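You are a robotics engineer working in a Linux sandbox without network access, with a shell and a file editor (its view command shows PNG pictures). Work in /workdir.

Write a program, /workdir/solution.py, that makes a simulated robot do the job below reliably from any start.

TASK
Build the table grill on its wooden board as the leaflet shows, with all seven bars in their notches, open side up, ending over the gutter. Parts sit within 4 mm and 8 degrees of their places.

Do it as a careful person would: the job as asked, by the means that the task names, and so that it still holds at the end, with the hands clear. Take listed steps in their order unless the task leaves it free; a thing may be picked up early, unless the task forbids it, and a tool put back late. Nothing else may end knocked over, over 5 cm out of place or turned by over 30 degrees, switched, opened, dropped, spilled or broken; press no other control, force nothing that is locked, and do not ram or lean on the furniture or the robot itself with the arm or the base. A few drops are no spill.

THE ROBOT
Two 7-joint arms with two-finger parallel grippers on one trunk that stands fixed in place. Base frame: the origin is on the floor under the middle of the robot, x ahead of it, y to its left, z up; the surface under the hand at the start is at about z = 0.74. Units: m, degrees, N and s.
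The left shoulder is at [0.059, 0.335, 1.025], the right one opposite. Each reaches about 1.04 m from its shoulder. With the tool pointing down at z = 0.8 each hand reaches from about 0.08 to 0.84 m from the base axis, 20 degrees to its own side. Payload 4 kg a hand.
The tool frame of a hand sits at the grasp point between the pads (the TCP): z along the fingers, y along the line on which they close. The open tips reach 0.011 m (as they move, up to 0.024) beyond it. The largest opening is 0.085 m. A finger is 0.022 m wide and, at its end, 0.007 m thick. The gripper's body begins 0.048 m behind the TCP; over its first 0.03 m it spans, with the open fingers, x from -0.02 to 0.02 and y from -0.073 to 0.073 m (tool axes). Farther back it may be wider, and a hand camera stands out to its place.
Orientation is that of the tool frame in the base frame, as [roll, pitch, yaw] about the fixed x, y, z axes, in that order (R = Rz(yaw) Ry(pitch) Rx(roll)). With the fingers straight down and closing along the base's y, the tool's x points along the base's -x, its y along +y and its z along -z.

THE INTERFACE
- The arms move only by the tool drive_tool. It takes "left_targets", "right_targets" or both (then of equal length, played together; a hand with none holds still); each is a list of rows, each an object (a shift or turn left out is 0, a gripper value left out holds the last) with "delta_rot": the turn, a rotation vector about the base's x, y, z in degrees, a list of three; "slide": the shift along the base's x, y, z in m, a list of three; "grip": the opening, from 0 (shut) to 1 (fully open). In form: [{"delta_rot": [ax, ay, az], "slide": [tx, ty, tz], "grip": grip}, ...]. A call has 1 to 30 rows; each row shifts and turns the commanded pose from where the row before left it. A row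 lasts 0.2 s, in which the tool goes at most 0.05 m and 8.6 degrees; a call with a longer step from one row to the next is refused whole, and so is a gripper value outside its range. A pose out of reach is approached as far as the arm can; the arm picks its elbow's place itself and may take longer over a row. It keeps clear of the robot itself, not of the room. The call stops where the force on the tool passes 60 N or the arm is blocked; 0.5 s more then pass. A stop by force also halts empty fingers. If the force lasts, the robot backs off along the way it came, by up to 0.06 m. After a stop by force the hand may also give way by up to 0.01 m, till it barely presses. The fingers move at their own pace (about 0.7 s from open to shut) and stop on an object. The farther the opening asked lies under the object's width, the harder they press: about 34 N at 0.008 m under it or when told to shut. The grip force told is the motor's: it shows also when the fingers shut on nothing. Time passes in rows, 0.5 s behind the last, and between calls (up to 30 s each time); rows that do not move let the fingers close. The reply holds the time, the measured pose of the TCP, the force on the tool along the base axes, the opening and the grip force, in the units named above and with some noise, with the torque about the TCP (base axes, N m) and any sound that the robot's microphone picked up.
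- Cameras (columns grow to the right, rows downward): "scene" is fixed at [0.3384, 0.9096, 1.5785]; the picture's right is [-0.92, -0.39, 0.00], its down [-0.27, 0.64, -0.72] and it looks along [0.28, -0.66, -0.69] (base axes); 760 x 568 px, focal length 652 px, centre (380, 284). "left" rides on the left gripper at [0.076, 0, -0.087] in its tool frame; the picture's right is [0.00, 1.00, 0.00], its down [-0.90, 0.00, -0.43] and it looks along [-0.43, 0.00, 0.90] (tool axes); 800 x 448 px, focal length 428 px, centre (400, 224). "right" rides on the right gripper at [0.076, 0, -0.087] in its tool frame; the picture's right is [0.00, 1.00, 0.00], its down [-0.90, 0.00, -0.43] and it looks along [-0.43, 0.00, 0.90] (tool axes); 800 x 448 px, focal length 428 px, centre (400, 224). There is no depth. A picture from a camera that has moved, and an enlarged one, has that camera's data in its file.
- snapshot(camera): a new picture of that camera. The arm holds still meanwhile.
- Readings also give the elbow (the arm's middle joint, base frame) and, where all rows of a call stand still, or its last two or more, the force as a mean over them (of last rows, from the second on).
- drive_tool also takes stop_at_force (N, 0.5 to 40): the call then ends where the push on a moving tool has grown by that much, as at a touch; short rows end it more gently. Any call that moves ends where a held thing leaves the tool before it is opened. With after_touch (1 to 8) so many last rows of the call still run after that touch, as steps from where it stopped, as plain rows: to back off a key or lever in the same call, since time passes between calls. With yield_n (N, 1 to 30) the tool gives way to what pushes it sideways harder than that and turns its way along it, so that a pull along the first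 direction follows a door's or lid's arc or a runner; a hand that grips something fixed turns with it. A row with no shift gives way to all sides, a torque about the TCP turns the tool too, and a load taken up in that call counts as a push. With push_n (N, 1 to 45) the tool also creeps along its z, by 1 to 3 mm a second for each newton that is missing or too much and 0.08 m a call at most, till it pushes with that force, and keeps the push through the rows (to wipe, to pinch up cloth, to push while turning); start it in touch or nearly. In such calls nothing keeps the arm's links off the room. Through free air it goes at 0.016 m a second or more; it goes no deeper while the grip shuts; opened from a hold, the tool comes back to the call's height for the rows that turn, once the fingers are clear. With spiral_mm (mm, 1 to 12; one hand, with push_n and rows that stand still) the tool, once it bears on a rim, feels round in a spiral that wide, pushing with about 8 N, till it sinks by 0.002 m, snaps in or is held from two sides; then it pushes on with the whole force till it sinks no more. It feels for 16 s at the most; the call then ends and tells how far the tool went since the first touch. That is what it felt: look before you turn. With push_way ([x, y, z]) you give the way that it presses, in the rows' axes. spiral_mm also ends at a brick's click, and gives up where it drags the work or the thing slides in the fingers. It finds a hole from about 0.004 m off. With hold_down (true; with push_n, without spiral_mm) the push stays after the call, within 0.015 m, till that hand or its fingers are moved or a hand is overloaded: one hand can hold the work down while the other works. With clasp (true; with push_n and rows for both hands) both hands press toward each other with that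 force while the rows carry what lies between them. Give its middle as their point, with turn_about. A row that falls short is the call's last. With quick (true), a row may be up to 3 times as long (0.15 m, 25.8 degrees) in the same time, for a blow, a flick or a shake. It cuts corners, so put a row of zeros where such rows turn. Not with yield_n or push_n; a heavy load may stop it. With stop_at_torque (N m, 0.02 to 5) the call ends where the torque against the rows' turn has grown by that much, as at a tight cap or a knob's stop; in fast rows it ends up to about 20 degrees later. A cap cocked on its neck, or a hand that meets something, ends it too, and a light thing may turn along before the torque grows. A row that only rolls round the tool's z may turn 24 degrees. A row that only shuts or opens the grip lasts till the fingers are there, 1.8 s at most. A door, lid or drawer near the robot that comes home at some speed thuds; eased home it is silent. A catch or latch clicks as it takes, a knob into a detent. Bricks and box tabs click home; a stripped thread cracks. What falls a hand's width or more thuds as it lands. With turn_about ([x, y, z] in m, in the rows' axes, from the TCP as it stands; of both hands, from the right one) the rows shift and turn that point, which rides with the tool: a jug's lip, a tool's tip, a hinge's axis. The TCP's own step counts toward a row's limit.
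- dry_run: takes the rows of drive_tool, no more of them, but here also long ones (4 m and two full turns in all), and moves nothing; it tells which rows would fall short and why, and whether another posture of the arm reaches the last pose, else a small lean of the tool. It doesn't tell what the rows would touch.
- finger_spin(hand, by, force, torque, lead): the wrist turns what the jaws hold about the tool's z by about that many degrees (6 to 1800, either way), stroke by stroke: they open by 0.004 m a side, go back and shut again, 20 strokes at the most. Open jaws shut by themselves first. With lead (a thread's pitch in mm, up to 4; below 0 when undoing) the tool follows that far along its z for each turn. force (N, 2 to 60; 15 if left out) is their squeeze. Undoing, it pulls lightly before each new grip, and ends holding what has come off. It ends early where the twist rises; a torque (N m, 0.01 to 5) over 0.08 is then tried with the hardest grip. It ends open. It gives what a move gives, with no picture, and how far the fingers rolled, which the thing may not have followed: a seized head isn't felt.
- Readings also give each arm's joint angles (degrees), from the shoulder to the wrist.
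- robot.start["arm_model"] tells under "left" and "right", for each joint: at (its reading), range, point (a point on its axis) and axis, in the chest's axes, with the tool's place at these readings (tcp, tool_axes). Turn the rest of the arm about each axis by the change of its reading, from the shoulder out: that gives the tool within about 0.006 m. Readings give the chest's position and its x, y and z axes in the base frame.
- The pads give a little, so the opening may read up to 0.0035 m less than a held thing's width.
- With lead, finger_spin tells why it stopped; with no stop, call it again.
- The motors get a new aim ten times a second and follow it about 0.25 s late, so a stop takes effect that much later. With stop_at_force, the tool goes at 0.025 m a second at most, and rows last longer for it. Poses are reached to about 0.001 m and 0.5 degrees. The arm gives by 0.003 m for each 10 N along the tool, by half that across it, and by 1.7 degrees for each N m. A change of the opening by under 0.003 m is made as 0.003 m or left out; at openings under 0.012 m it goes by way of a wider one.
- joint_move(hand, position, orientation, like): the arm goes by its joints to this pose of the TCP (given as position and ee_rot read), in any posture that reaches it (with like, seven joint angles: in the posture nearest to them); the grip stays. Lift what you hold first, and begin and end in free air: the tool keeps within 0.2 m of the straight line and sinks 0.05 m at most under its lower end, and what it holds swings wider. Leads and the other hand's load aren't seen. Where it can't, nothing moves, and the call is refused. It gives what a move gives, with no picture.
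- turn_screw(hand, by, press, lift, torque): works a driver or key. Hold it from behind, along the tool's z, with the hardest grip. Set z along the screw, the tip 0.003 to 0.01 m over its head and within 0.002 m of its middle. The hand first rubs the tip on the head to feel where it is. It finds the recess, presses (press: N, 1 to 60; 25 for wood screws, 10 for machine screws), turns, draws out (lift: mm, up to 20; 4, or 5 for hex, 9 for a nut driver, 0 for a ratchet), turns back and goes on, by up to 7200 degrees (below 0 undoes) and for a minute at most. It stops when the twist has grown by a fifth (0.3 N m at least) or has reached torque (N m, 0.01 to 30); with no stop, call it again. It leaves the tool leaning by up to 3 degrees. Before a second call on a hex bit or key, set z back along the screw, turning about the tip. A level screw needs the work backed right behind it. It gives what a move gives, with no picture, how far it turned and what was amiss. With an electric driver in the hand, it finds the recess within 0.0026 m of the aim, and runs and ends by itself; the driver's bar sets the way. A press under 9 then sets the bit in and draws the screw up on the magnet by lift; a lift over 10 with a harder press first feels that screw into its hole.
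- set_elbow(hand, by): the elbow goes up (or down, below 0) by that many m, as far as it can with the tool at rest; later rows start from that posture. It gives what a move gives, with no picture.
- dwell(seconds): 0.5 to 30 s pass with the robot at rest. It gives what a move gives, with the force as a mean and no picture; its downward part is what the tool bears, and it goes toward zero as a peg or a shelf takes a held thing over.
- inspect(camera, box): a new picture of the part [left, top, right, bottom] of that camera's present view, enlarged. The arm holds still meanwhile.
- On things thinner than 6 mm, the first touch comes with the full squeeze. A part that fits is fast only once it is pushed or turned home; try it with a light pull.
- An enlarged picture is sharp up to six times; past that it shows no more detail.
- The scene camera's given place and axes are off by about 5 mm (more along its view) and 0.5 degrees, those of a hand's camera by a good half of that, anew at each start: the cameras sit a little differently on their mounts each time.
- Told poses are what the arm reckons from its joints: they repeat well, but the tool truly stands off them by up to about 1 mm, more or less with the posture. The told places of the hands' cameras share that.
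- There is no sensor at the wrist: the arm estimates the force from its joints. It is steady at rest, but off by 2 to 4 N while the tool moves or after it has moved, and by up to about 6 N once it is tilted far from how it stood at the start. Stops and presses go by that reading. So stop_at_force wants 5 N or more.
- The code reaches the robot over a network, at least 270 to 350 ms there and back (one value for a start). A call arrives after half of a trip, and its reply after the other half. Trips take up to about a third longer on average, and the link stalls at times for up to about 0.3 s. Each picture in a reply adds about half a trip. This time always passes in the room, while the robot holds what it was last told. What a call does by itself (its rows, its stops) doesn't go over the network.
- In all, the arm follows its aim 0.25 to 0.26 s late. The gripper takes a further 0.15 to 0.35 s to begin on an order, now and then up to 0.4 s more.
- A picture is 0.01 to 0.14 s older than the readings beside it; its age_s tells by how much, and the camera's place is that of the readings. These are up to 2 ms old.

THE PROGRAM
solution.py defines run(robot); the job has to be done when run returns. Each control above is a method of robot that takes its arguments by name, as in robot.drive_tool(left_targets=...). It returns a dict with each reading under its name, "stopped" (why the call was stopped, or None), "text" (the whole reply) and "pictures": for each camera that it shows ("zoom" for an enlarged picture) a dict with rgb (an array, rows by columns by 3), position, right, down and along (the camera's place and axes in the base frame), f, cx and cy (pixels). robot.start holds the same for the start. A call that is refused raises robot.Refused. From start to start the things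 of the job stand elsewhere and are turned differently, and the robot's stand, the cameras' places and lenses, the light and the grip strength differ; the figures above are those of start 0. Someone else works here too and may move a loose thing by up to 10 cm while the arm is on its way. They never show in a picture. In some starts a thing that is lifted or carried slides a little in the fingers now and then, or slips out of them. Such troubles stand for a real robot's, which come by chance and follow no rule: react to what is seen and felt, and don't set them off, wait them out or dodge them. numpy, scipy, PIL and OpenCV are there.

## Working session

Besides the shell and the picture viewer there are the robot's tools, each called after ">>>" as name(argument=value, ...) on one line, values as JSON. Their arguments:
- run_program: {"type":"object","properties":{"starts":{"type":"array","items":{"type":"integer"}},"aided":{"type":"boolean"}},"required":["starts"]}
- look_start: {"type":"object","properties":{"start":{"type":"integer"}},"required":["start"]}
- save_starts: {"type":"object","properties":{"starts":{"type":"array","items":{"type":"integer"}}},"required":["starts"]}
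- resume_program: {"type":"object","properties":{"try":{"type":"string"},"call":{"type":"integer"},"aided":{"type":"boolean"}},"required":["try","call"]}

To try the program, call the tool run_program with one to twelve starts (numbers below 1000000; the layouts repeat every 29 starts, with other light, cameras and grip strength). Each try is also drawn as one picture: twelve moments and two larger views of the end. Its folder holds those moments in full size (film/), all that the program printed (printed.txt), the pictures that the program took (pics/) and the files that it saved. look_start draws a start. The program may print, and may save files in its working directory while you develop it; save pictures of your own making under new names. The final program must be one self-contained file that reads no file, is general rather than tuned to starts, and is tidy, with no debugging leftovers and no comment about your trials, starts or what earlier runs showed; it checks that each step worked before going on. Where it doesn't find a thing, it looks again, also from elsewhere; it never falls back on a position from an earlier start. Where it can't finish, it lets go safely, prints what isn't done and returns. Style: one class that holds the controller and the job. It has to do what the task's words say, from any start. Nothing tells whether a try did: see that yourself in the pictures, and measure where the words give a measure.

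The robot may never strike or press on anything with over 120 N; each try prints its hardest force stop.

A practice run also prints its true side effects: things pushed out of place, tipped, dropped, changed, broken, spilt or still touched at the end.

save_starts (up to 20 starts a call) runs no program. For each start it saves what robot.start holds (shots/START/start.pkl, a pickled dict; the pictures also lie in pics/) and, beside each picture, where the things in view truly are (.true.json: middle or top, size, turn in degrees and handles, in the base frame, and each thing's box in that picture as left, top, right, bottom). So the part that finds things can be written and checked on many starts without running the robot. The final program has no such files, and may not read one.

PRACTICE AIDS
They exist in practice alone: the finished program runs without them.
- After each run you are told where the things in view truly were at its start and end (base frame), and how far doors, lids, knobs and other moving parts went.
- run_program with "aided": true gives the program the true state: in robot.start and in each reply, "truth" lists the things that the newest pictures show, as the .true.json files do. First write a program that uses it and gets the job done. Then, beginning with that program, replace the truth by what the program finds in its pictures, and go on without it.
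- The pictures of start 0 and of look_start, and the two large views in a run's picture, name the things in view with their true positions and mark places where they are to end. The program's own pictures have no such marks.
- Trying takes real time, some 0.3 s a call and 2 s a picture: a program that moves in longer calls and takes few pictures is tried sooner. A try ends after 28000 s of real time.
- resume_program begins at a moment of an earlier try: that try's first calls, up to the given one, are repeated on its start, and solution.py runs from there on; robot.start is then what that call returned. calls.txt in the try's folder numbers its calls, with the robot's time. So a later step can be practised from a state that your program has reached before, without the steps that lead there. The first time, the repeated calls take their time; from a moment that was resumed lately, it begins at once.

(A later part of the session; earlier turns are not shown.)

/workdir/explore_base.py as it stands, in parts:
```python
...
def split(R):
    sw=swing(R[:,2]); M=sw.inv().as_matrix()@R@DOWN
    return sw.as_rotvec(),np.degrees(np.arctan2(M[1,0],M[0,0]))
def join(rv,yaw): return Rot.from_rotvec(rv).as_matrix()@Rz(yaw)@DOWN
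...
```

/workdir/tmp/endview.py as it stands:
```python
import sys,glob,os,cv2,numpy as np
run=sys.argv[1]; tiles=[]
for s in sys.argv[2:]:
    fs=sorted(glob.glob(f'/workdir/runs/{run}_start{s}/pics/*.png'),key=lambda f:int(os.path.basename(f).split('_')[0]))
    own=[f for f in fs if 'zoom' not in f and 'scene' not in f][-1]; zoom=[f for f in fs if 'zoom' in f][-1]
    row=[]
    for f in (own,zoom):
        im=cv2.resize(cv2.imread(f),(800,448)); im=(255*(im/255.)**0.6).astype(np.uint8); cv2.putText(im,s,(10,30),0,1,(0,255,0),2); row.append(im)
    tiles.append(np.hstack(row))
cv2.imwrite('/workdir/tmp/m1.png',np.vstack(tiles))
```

View /workdir/tmp/m2.png

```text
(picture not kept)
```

View /workdir/tmp/m1.png

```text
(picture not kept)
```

```bash
cd /workdir; cmp solution.py tmp/final036.py && echo same; ls runs | sed 's/.*start//' | sort -n | uniq | tr '\n' ' '; python3 -c "print([s%29 for s in (139,102,1234,5000,45678,908)])"
```

```text
same
0 1 2 3 4 5 6 7 8 9 10 11 12 13 14 15 16 17 18 19 20 21 22 23 24 25 26 27 28 29 30 31 32 33 34 35 36 37 38 39 40 41 42 43 44 48 50 52 58 59 60 61 62 63 64 65 69 70 71 81 87 88 89 90 91 92 93 94 96 99 100 101 110 [23, 15, 16, 12, 3, 9]
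```

>>> run_program(starts=[139,102,1234,5000,45678,908])

```text
start 139: the program ran to its end; ended at 889 s after 463 calls; force stops 0; side effects: none; picture: runs/037_start139/film.png
truly, at the start (base frame, m): wooden grill board middle [0.7, 0.049, 0.752], turned -94.0 degrees; steel grill leg middle [0.837, 0.029, 0.772], turned 37.0 degrees; steel grill leg middle [0.508, 0.05, 0.772], turned 115.0 degrees; steel grill leg middle [0.534, 0.192, 0.772], turned -23.0 degrees; steel grill leg middle [0.527, -0.087, 0.772], turned 95.0 degrees; black fire pan middle [0.746, 0.383, 0.78], turned 85.0 degrees; brown ember pan middle [0.563, 0.336, 0.752], turned -84.0 degrees; brass grease gutter middle [0.992, 0.276, 0.75], turned 100.0 degrees; notched rail middle [0.781, -0.271, 0.765], turned -72.0 degrees; notched rail middle [0.827, -0.257, 0.765], turned -72.0 degrees; steel channel bar middle [0.613, -0.131, 0.748], turned -87.0 degrees; steel channel bar middle [0.603, -0.168, 0.748], turned -88.0 degrees; steel channel bar middle [0.628, -0.223, 0.748], turned -93.0 degrees; steel channel bar middle [0.601, -0.267, 0.748], turned -91.0 degrees; steel channel bar middle [0.629, -0.316, 0.748], turned -95.0 degrees; steel channel bar middle [0.64, -0.491, 0.748], turned -101.0 degrees
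truly, at the end (base frame, m): wooden grill board middle [0.7, 0.049, 0.752], turned -94.0 degrees; steel grill leg middle [0.635, -0.052, 0.784], turned 126.0 degrees; steel grill leg middle [0.754, -0.06, 0.784], turned 1.0 degrees; black fire pan middle [0.684, 0.051, 0.844], turned -94.0 degrees; brown ember pan middle [0.7, 0.05, 0.819], turned -94.0 degrees; brass grease gutter middle [0.607, 0.055, 0.841], turned -93.0 degrees; notched rail middle [0.748, 0.047, 0.851], turned 86.0 degrees; notched rail middle [0.652, 0.052, 0.851], turned 86.0 degrees; steel channel bar middle [0.697, 0.149, 0.868], turned -93.0 degrees; steel channel bar middle [0.695, 0.117, 0.868], turned -93.0 degrees; steel channel bar middle [0.69, 0.018, 0.868], turned -93.0 degrees; steel channel bar middle [0.692, 0.05, 0.868], turned 87.0 degrees; steel channel bar middle [0.694, 0.083, 0.868], turned 87.0 degrees; steel channel bar middle [0.685, -0.048, 0.868], turned -93.0 degrees; steel channel bar middle [0.688, -0.015, 0.868], turned -94.0 degrees; pine rail rest middle [0.804, -0.264, 0.75], turned -73.0 degrees

start 102: the program ran to its end; ended at 1114 s after 510 calls; force stops 0; side effects: none; picture: runs/037_start102/film.png
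truly, at the start (base frame, m): wooden grill board middle [0.615, 0.15, 0.752], turned -90.0 degrees; steel grill leg middle [0.593, 0.39, 0.772], turned -152.0 degrees; steel grill leg middle [0.496, 0.149, 0.757], turned 65.0 degrees; steel grill leg middle [0.483, 0.377, 0.772], turned -159.0 degrees; steel grill leg middle [0.51, -0.136, 0.772], turned 42.0 degrees; black fire pan middle [0.719, 0.48, 0.78], turned -90.0 degrees; brown ember pan middle [0.482, 0.505, 0.752], turned -91.0 degrees; brass grease gutter middle [0.771, 0.202, 0.75], turned -87.0 degrees; notched rail middle [0.674, -0.178, 0.765], turned -93.0 degrees; notched rail middle [0.722, -0.181, 0.765], turned -93.0 degrees; steel channel bar middle [0.508, -0.211, 0.748], turned 85.0 degrees; steel channel bar middle [0.547, -0.077, 0.748], turned -88.0 degrees; steel channel bar middle [0.87, -0.116, 0.748], turned 169.0 degrees; steel channel bar middle [0.433, -0.084, 0.748], turned -1.0 degrees; steel channel bar middle [0.631, -0.385, 0.748], turned 97.0 degrees; steel channel bar middle [0.547, -0.254, 0.748], turned -92.0 degrees
truly, at the end (base frame, m): wooden grill board middle [0.615, 0.15, 0.752], turned -90.0 degrees; steel grill leg middle [0.555, 0.045, 0.784], turned -129.0 degrees; steel grill leg middle [0.675, 0.045, 0.784], turned -18.0 degrees; black fire pan middle [0.599, 0.151, 0.844], turned -90.0 degrees; brown ember pan middle [0.616, 0.151, 0.819], turned 90.0 degrees; brass grease gutter middle [0.522, 0.15, 0.841], turned 90.0 degrees; notched rail middle [0.664, 0.15, 0.851], turned -90.0 degrees; notched rail middle [0.567, 0.151, 0.851], turned -90.0 degrees; steel channel bar middle [0.607, 0.117, 0.868], turned -90.0 degrees; steel channel bar middle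 [0.606, 0.25, 0.868], turned -90.0 degrees; steel channel bar middle [0.607, 0.052, 0.868], turned 90.0 degrees; steel channel bar middle [0.606, 0.217, 0.868], turned 90.0 degrees; steel channel bar middle [0.607, 0.15, 0.868], turned -90.0 degrees; steel channel bar middle [0.606, 0.085, 0.868], turned 90.0 degrees; steel channel bar middle [0.607, 0.184, 0.868], turned 90.0 degrees

start 1234: the program ran to its end; ended at 941 s after 459 calls; force stops 0; side effects: none; picture: runs/037_start1234/film.png
truly, at the start (base frame, m): wooden grill board middle [0.664, -0.037, 0.752], turned -89.0 degrees; steel grill leg middle [0.528, 0.094, 0.772], turned -122.0 degrees; steel grill leg middle [0.537, -0.18, 0.772], turned 84.0 degrees; steel grill leg middle [0.561, 0.142, 0.772], turned -33.0 degrees; steel grill leg middle [0.468, -0.222, 0.772], turned -122.0 degrees; black fire pan middle [0.723, 0.295, 0.78], turned 72.0 degrees; brown ember pan middle [0.53, 0.267, 0.752], turned -91.0 degrees; brass grease gutter middle [0.789, -0.062, 0.75], turned -88.0 degrees; notched rail middle [0.766, -0.4, 0.765], turned -93.0 degrees; notched rail middle [0.814, -0.403, 0.765], turned -93.0 degrees; steel channel bar middle [0.584, -0.225, 0.748], turned -89.0 degrees; steel channel bar middle [0.85, -0.149, 0.748], turned 167.0 degrees; steel channel bar middle [0.623, -0.335, 0.748], turned -80.0 degrees; steel channel bar middle [0.632, -0.281, 0.748], turned -86.0 degrees; steel channel bar middle [0.584, -0.391, 0.748], turned 92.0 degrees; steel channel bar middle [0.572, -0.601, 0.748], turned 133.0 degrees
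truly, at the end (base frame, m): wooden grill board middle [0.664, -0.037, 0.752], turned -89.0 degrees; steel grill leg middle [0.602, 0.067, 0.784], turned -46.0 degrees; steel grill leg middle [0.726, -0.14, 0.784], turned -5.0 degrees; steel grill leg middle [0.722, 0.069, 0.784], turned -17.0 degrees; steel grill leg middle [0.606, -0.143, 0.784], turned -106.0 degrees; black fire pan middle [0.647, -0.036, 0.844], turned -89.0 degrees; brown ember pan middle [0.664, -0.036, 0.819], turned -89.0 degrees; brass grease gutter middle [0.568, -0.037, 0.841], turned 91.0 degrees; notched rail middle [0.712, -0.035, 0.851], turned 91.0 degrees; notched rail middle [0.616, -0.037, 0.851], turned 91.0 degrees; steel channel bar middle [0.653, 0.063, 0.868], turned -89.0 degrees; steel channel bar middle [0.657, -0.135, 0.868], turned 91.0 degrees; steel channel bar middle [0.654, -0.003, 0.868], turned -89.0 degrees; steel channel bar middle [0.654, 0.03, 0.868], turned -89.0 degrees; steel channel bar middle [0.655, -0.036, 0.868], turned 91.0 degrees; steel channel bar middle [0.656, -0.102, 0.868], turned 91.0 degrees

start 5000: the program ran to its end; ended at 909 s after 478 calls; force stops 0; side effects: none; picture: runs/037_start5000/film.png
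truly, at the start (base frame, m): wooden grill board middle [0.591, 0.144, 0.752], turned -89.0 degrees; steel grill leg middle [0.41, 0.094, 0.772], turned -15.0 degrees; steel grill leg middle [0.414, 0.054, 0.772], turned -96.0 degrees; steel grill leg middle [0.636, 0.36, 0.772], turned 92.0 degrees; steel grill leg middle [0.458, 0.292, 0.772], turned -84.0 degrees; black fire pan middle [0.734, 0.527, 0.78], turned -26.0 degrees; brown ember pan middle [0.485, 0.424, 0.752], turned -109.0 degrees; brass grease gutter middle [0.781, 0.076, 0.75], turned -110.0 degrees; notched rail middle [0.75, -0.183, 0.765], turned -86.0 degrees; notched rail middle [0.797, -0.18, 0.765], turned -86.0 degrees; steel channel bar middle [0.513, -0.025, 0.748], turned -84.0 degrees; steel channel bar middle [0.532, -0.067, 0.748], turned -89.0 degrees; steel channel bar middle [0.533, -0.111, 0.748], turned -96.0 degrees; steel channel bar middle [0.412, -0.177, 0.748], turned -4.0 degrees; steel channel bar middle [0.528, -0.213, 0.748], turned -83.0 degrees; steel channel bar middle [0.689, -0.16, 0.748], turned -10.0 degrees
truly, at the end (base frame, m): wooden grill board middle [0.591, 0.144, 0.752], turned -89.0 degrees; steel grill leg middle [0.532, 0.038, 0.784], turned -44.0 degrees; steel grill leg middle [0.652, 0.039, 0.784], turned -70.0 degrees; steel grill leg middle [0.649, 0.25, 0.784], turned 93.0 degrees; steel grill leg middle [0.529, 0.248, 0.784], turned -54.0 degrees; black fire pan middle [0.575, 0.144, 0.844], turned -89.0 degrees; brown ember pan middle [0.592, 0.144, 0.819], turned 91.0 degrees; brass grease gutter middle [0.498, 0.14, 0.841], turned -89.0 degrees; notched rail middle [0.64, 0.144, 0.851], turned -89.0 degrees; notched rail middle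 [0.543, 0.143, 0.851], turned -89.0 degrees; steel channel bar middle [0.58, 0.243, 0.868], turned 90.0 degrees; steel channel bar middle [0.581, 0.209, 0.868], turned -89.0 degrees; steel channel bar middle [0.583, 0.176, 0.868], turned -89.0 degrees; steel channel bar middle [0.583, 0.078, 0.868], turned -89.0 degrees; steel channel bar middle [0.583, 0.111, 0.868], turned 91.0 degrees; steel channel bar middle [0.582, 0.144, 0.868], turned -89.0 degrees

start 45678: the program ran to its end; ended at 929 s after 467 calls; force stops 0; side effects: none; picture: runs/037_start45678/film.png
truly, at the start (base frame, m): wooden grill board middle [0.619, -0.009, 0.752], turned -90.0 degrees; steel grill leg middle [0.501, 0.013, 0.772], turned -95.0 degrees; steel grill leg middle [0.685, 0.216, 0.772], turned -121.0 degrees; steel grill leg middle [0.494, 0.129, 0.772], turned -86.0 degrees; steel grill leg middle [0.473, -0.115, 0.772], turned 12.0 degrees; black fire pan middle [0.795, 0.414, 0.78], turned 96.0 degrees; brown ember pan middle [0.604, 0.344, 0.752], turned -107.0 degrees; brass grease gutter middle [0.762, -0.031, 0.75], turned -80.0 degrees; notched rail middle [0.685, -0.299, 0.765], turned -96.0 degrees; notched rail middle [0.733, -0.305, 0.765], turned -96.0 degrees; steel channel bar middle [0.56, -0.182, 0.748], turned -89.0 degrees; steel channel bar middle [0.506, -0.232, 0.748], turned -91.0 degrees; steel channel bar middle [0.534, -0.265, 0.748], turned -90.0 degrees; steel channel bar middle [0.515, -0.32, 0.748], turned -102.0 degrees; steel channel bar middle [0.582, -0.558, 0.748], turned -127.0 degrees; steel channel bar middle [0.48, -0.396, 0.748], turned 79.0 degrees
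truly, at the end (base frame, m): wooden grill board middle [0.619, -0.009, 0.752], turned -90.0 degrees; steel grill leg middle [0.56, -0.114, 0.784], turned -5.0 degrees; steel grill leg middle [0.678, 0.097, 0.784], turned -106.0 degrees; steel grill leg middle [0.559, 0.095, 0.784], turned -177.0 degrees; steel grill leg middle [0.68, -0.114, 0.784], turned -62.0 degrees; black fire pan middle [0.604, -0.01, 0.844], turned -90.0 degrees; brown ember pan middle [0.621, -0.01, 0.819], turned -89.0 degrees; brass grease gutter middle [0.525, -0.01, 0.841], turned 90.0 degrees; notched rail middle [0.669, -0.01, 0.851], turned -90.0 degrees; notched rail middle [0.572, -0.011, 0.851], turned -89.0 degrees; steel channel bar middle [0.612, -0.043, 0.868], turned -90.0 degrees; steel channel bar middle [0.611, -0.076, 0.868], turned -90.0 degrees; steel channel bar middle [0.612, -0.109, 0.868], turned -90.0 degrees; steel channel bar middle [0.611, 0.089, 0.868], turned 90.0 degrees; steel channel bar middle [0.612, -0.01, 0.868], turned -90.0 degrees; steel channel bar middle [0.612, 0.056, 0.868], turned 90.0 degrees

start 908: the program ran to its end; ended at 1075 s after 536 calls; force stops 0; side effects: none; picture: runs/037_start908/film.png
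truly, at the start (base frame, m): wooden grill board middle [0.589, 0.137, 0.752], turned -86.0 degrees; steel grill leg middle [0.368, 0.43, 0.772], turned -80.0 degrees; steel grill leg middle [0.373, 0.005, 0.772], turned -130.0 degrees; steel grill leg middle [0.413, 0.008, 0.772], turned 86.0 degrees; steel grill leg middle [0.46, -0.021, 0.772], turned 138.0 degrees; black fire pan middle [0.647, 0.503, 0.78], turned 82.0 degrees; brown ember pan middle [0.457, 0.42, 0.752], turned -93.0 degrees; brass grease gutter middle [0.758, 0.106, 0.75], turned -83.0 degrees; notched rail middle [0.63, -0.175, 0.765], turned -101.0 degrees; notched rail middle [0.678, -0.184, 0.765], turned -101.0 degrees; steel channel bar middle [0.859, -0.093, 0.748], turned -160.0 degrees; steel channel bar middle [0.457, -0.079, 0.748], turned -91.0 degrees; steel channel bar middle [0.459, -0.123, 0.748], turned -93.0 degrees; steel channel bar middle [0.475, -0.167, 0.748], turned -90.0 degrees; steel channel bar middle [0.488, -0.214, 0.748], turned -84.0 degrees; steel channel bar middle [0.562, -0.388, 0.748], turned -108.0 degrees
truly, at the end (base frame, m): wooden grill board middle [0.589, 0.137, 0.752], turned -86.0 degrees; steel grill leg middle [0.522, 0.238, 0.784], turned -166.0 degrees; steel grill leg middle [0.537, 0.028, 0.784], turned -50.0 degrees; steel grill leg middle [0.657, 0.037, 0.784], turned 150.0 degrees; steel grill leg middle [0.642, 0.246, 0.784], turned -158.0 degrees; black fire pan middle [0.574, 0.137, 0.844], turned -86.0 degrees; brown ember pan middle [0.59, 0.138, 0.819], turned 95.0 degrees; brass grease gutter middle [0.496, 0.132, 0.841], turned -85.0 degrees; notched rail middle [0.639, 0.142, 0.851], turned -86.0 degrees; notched rail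 middle [0.543, 0.135, 0.851], turned -86.0 degrees; steel channel bar middle [0.589, 0.039, 0.868], turned -86.0 degrees; steel channel bar middle [0.575, 0.236, 0.868], turned -86.0 degrees; steel channel bar middle [0.577, 0.203, 0.868], turned -86.0 degrees; steel channel bar middle [0.58, 0.17, 0.868], turned -86.0 degrees; steel channel bar middle [0.582, 0.138, 0.868], turned -86.0 degrees; steel channel bar middle [0.587, 0.072, 0.868], turned -86.0 degrees
```

```bash
cd /workdir; cat runs/037_*/printed.txt; ./py tmp/endview.py 037 139 102 1234; cp tmp/m1.png tmp/m2.png; ./py tmp/endview.py 037 5000 45678 908; ls runs/037_start908 | head; for d in runs/036_* runs/037_*; do echo $d dwell: $(grep dwell $d/calls.txt | awk '{print $2}' | tr '\n' ' ') joint_move: $(grep -c joint_move $d/calls.txt) inspect: $(grep -c inspect $d/calls.txt) snaps: $(grep -c snapshot $d/calls.txt); done
```

```text
calls.txt
film
film.png
pics
printed.txt
solution.py
runs/036_start24 dwell: 66.9 518.1 joint_move: 0 inspect: 71 snaps: 141
runs/036_start25 dwell: joint_move: 0 inspect: 125 snaps: 209
runs/036_start26 dwell: joint_move: 0 inspect: 71 snaps: 127
runs/036_start27 dwell: joint_move: 0 inspect: 74 snaps: 128
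runs/036_start28 dwell: 154.5 joint_move: 0 inspect: 71 snaps: 129
runs/037_start102 dwell: joint_move: 0 inspect: 71 snaps: 141
runs/037_start1234 dwell: joint_move: 0 inspect: 71 snaps: 133
runs/037_start139 dwell: joint_move: 0 inspect: 74 snaps: 120
runs/037_start45678 dwell: joint_move: 0 inspect: 74 snaps: 120
runs/037_start5000 dwell: 641.1 joint_move: 0 inspect: 80 snaps: 136
runs/037_start908 dwell: 516.8 joint_move: 0 inspect: 77 snaps: 151
```

View /workdir/tmp/m2.png

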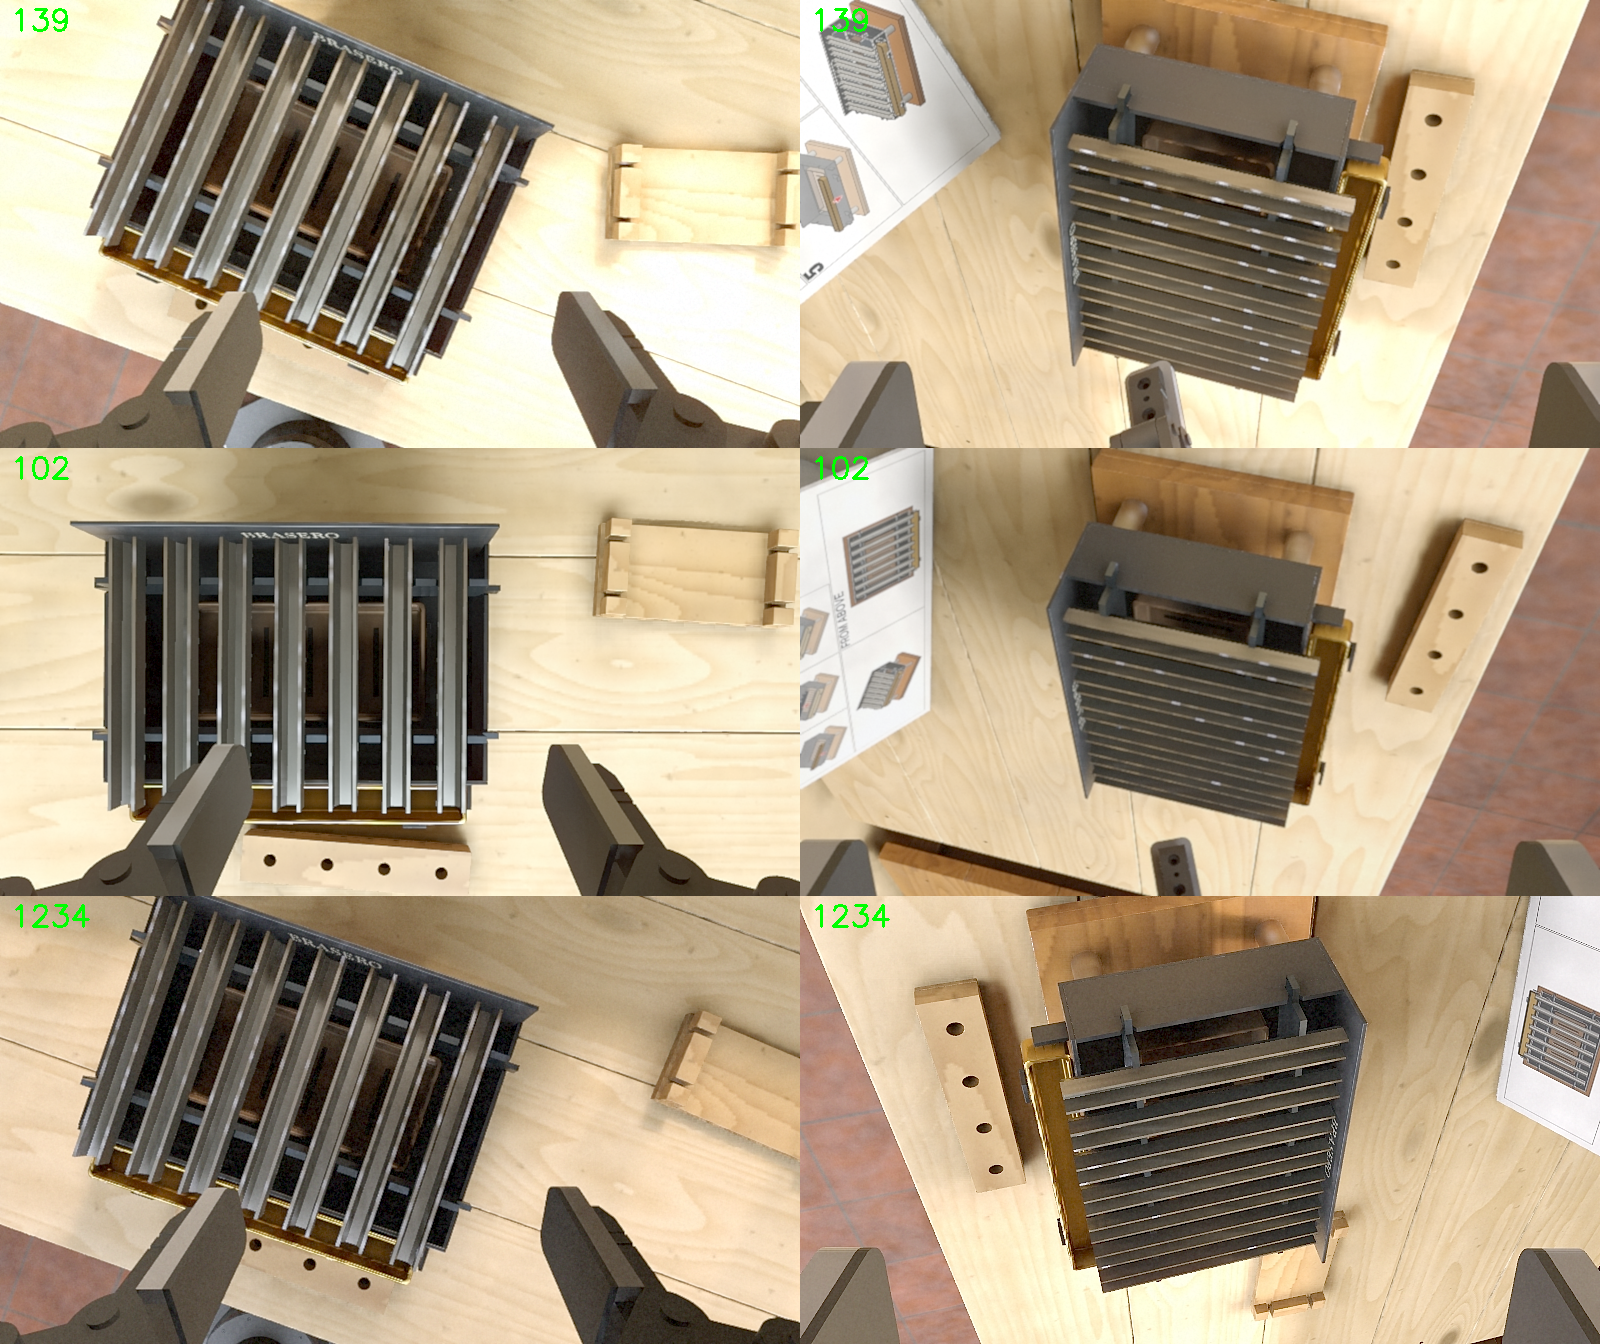

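View /workdir/tmp/m1.png

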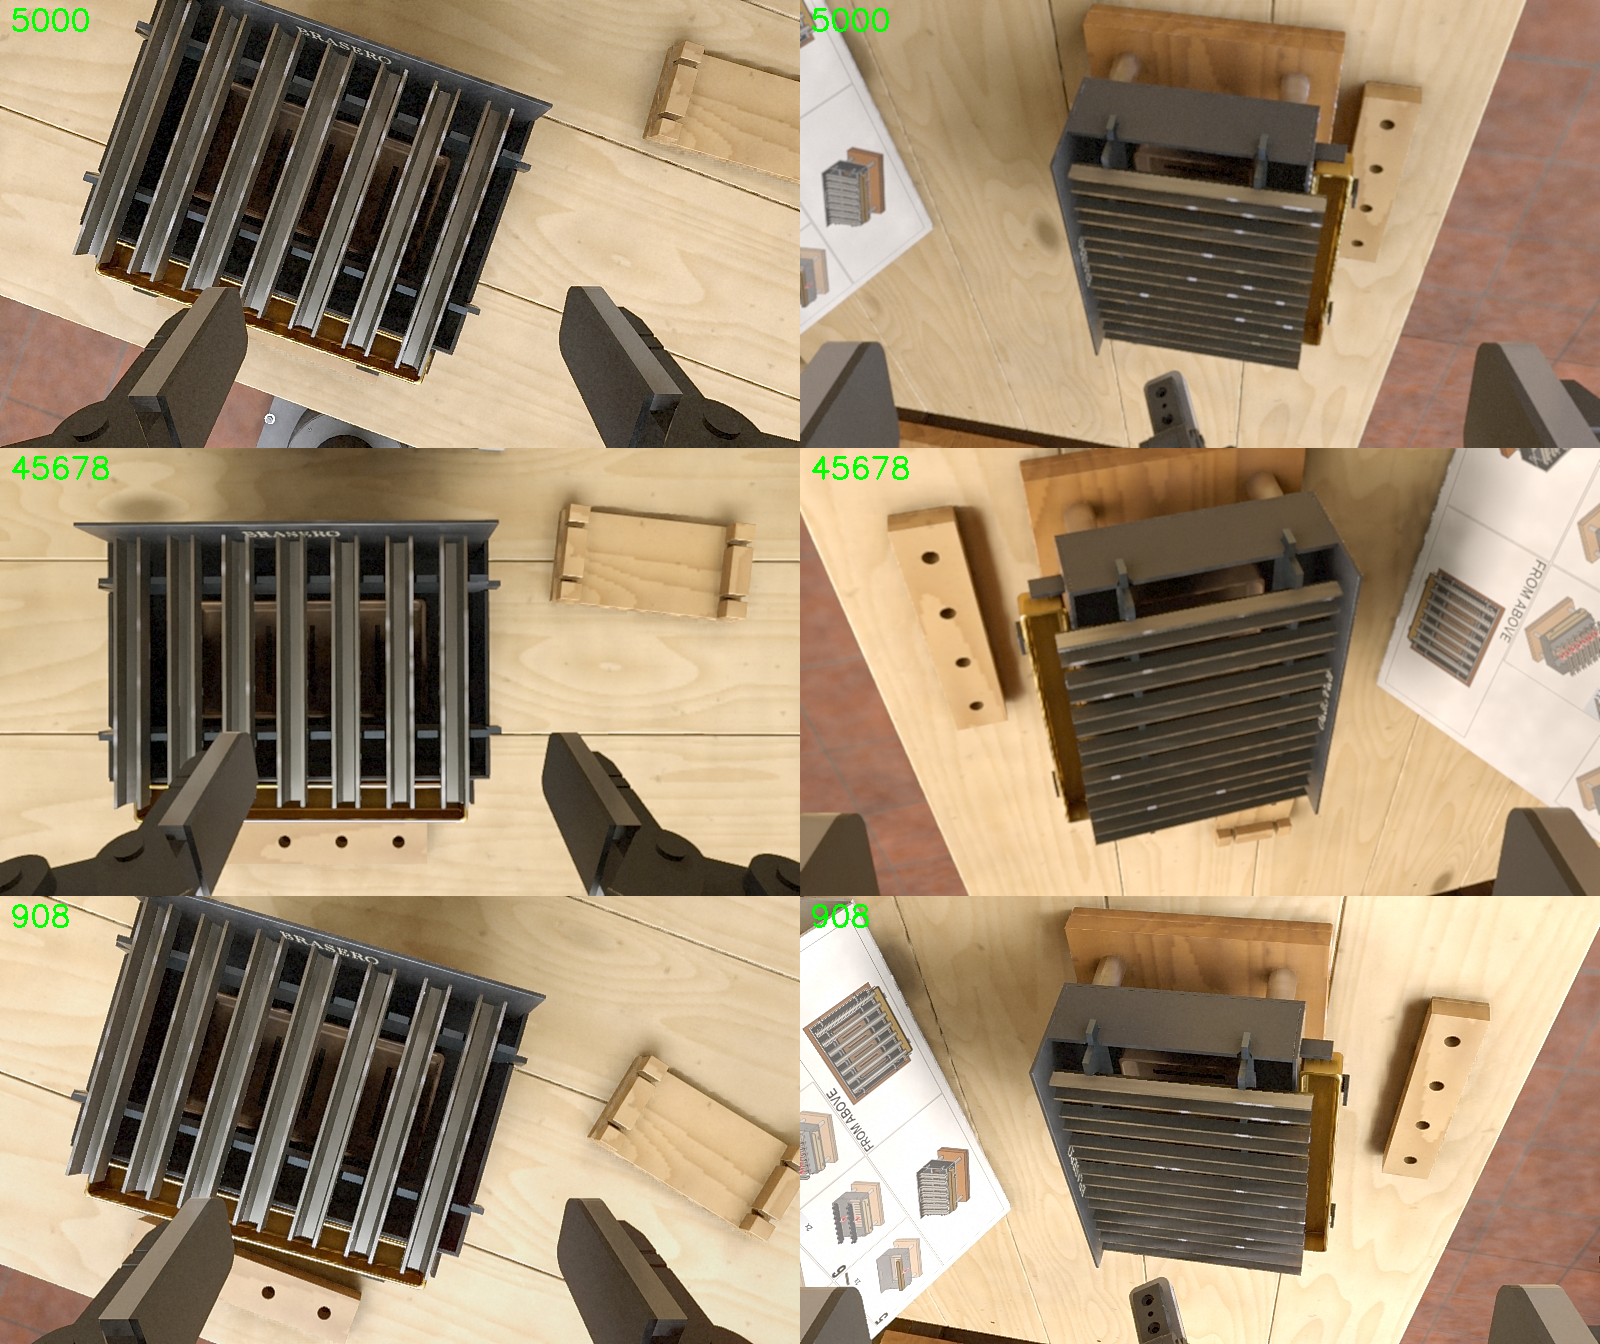

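```bash
cd /workdir; cat > tmp/off.py <<'EOF'
import numpy as np
D={ # board, pan(x,y,yaw), ember, gutter, rails, bars  (mm)
24:((601,-35),(586,-35,-92),(602,-35),(507,-33),[(649,-37),(554,-33)],[(597,64),(596,32),(594,-2),(594,-35),(592,-68),(589,-133)]),
25:((579,67),(564,66,-90),(580,67),(486,66),[(532,66),(628,66)],[(571,165),(572,132),(572,99),(571,66),(570,-33),(571,33)]),
26:((580,65),(565,64,-89),(581,64),(487,63),[(630,66),(533,64)],[(571,163),(571,130),(572,98),(573,65),(573,32),(574,-34),(574,-1)]),
27:((615,100),(600,100,-90),(616,101),(521,100),[(664,101),(568,100)],[(606,199),(607,166),(607,133),(607,100),(607,2),(607,68)]),
28:((547,64),(531,64,-91),(548,63),(453,65),[(595,63),(500,64)],[(540,162),(539,129),(539,64),(539,96),(538,-36),(538,-2),(538,31)]),
139:((700,49),(684,51,-94),(700,50),(607,55),[(748,47),(652,52)],[(697,149),(695,117),(690,18),(692,50),(694,83),(685,-48),(688,-15)]),
102:((615,150),(599,151,-90),(616,151),(522,150),[(664,150),(567,151)],[(607,117),(606,250),(607,52),(606,217),(607,150),(606,85),(607,184)]),
1234:((664,-37),(647,-36,-89),(664,-36),(568,-37),[(712,-35),(616,-37)],[(653,63),(657,-135),(654,-3),(654,30),(655,-36),(656,-102)]),
5000:((591,144),(575,144,-89),(592,144),(498,140),[(640,144),(543,143)],[(580,243),(581,209),(583,176),(583,78),(583,111),(582,144)]),
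45678:((619,-9),(604,-10,-90),(621,-10),(525,-10),[(669,-10),(572,-11)],[(612,-43),(611,-76),(612,-109),(611,89),(612,-10),(612,56)]),
908:((589,137),(574,137,-86),(590,138),(496,132),[(639,142),(543,135)],[(589,39),(575,236),(577,203),(580,170),(582,138),(587,72)])}
for s,(b,p,e,g,rs,bs) in D.items():
    a=np.radians(p[2]+90); R=np.array([[np.cos(a),-np.sin(a)],[np.sin(a),np.cos(a)]]); o=np.array(p[:2])+R@(16,0)
    d=lambda q,seats:min(np.linalg.norm((np.array(q)-o)@R-x) for x in seats)
    print(s,'pan %.1f ember %.1f gutter %.1f rails %.1f bars %.1f'%(d(b,[(0,0)]),d(e,[(0,0)]),d(g,[(-94.6,0)]),max(d(r,[(48,0),(-48,0)]) for r in rs),max(d(q,[(-9,33*k) for k in range(-3,4)]) for q in bs)))
EOF
./py tmp/off.py; python3 - <<'EOF'
import glob,re
for d in sorted(glob.glob('/workdir/runs/03[67]_*')):
    c=[l.split() for l in open(d+'/calls.txt') if l[0].isdigit()]
    s=''.join({'snapshot':'s','inspect':'i','drive_tool':'d','dwell':'w','set_elbow':'e'}.get(x[3],'?') for x in c)
    tours=[c[m.start()][1] for m in re.finditer(r'(?:[de]+ss){4,5}',s)]
    print(d.split('/')[-1],'tours',tours)
    if d.endswith('t25'): print(re.sub('d+','.',s).replace('si','G'))
EOF
```

```text
24 pan 1.1 ember 0.6 gutter 0.9 rails 1.0 bars 1.5
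25 pan 1.4 ember 1.0 gutter 0.6 rails 0.0 bars 1.0
26 pan 1.2 ember 0.3 gutter 0.7 rails 1.3 bars 1.3
27 pan 1.0 ember 1.0 gutter 0.4 rails 1.0 bars 1.0
28 pan 0.3 ember 1.2 gutter 0.7 rails 1.1 bars 1.9
139 pan 0.9 ember 0.1 gutter 2.0 rails 1.2 bars 1.7
102 pan 1.0 ember 1.0 gutter 1.9 rails 1.4 bars 1.4
1234 pan 1.6 ember 1.0 gutter 0.6 rails 1.1 bars 1.3
5000 pan 0.3 ember 1.0 gutter 3.1 rails 1.5 bars 1.9
45678 pan 1.4 ember 1.0 gutter 0.4 rails 1.0 bars 1.0
908 pan 1.5 ember 0.1 gutter 0.6 rails 1.3 bars 1.5
036_start24 tours ['2.6', '68.5', '520.4']
036_start25 tours ['2.5', '445.0', '642.5', '823.7']
.ss.ss.ss.ss.ss.s.s.G.G.G.G.s.s.G.G.G.G.s.s.G.G.G.G.s.s.G.G.G.G.s.s.G.G.G.G.s.s.G.G.G.G.s.s.G.G.G.G.G.G.G.G.G.G.G.G.G.G.G.G.G.G.ss.ss.ss.ss.s.s.s.s.s.s.G.G.G.G.G.G.G.G.G.G.G.G.G.G.G.G.G.G.ss.ss.ss.ss.s.s.s.s.s.s.G.G.G.G.G.G.G.G.G.G.G.G.G.G.G.G.G.G.ss.ss.ss.ss.s.s.s.s.s.s.G.G.G.G.s.s.G.G.G.G.s.s.G.G.G.G.s.s.G.G.G.G.s.s.G.G.G.G.s.s.G.G.G.G.s.s.G.G.G.G.s.s.G.G.G.G.s.s.G.G.G.G.s.s.G.G.G.G.GGGG.GGG.
036_start26 tours ['2.5', '231.0']
036_start27 tours ['2.4', '51.9']
036_start28 tours ['2.6', '156.5']
037_start102 tours ['2.3', '50.0', '921.2']
037_start1234 tours ['1.9', '239.2', '526.6']
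037_start139 tours ['2.1']
037_start45678 tours ['2.2']
037_start5000 tours ['2.1', '643.5']
037_start908 tours ['2.1', '518.9', '746.3']
```

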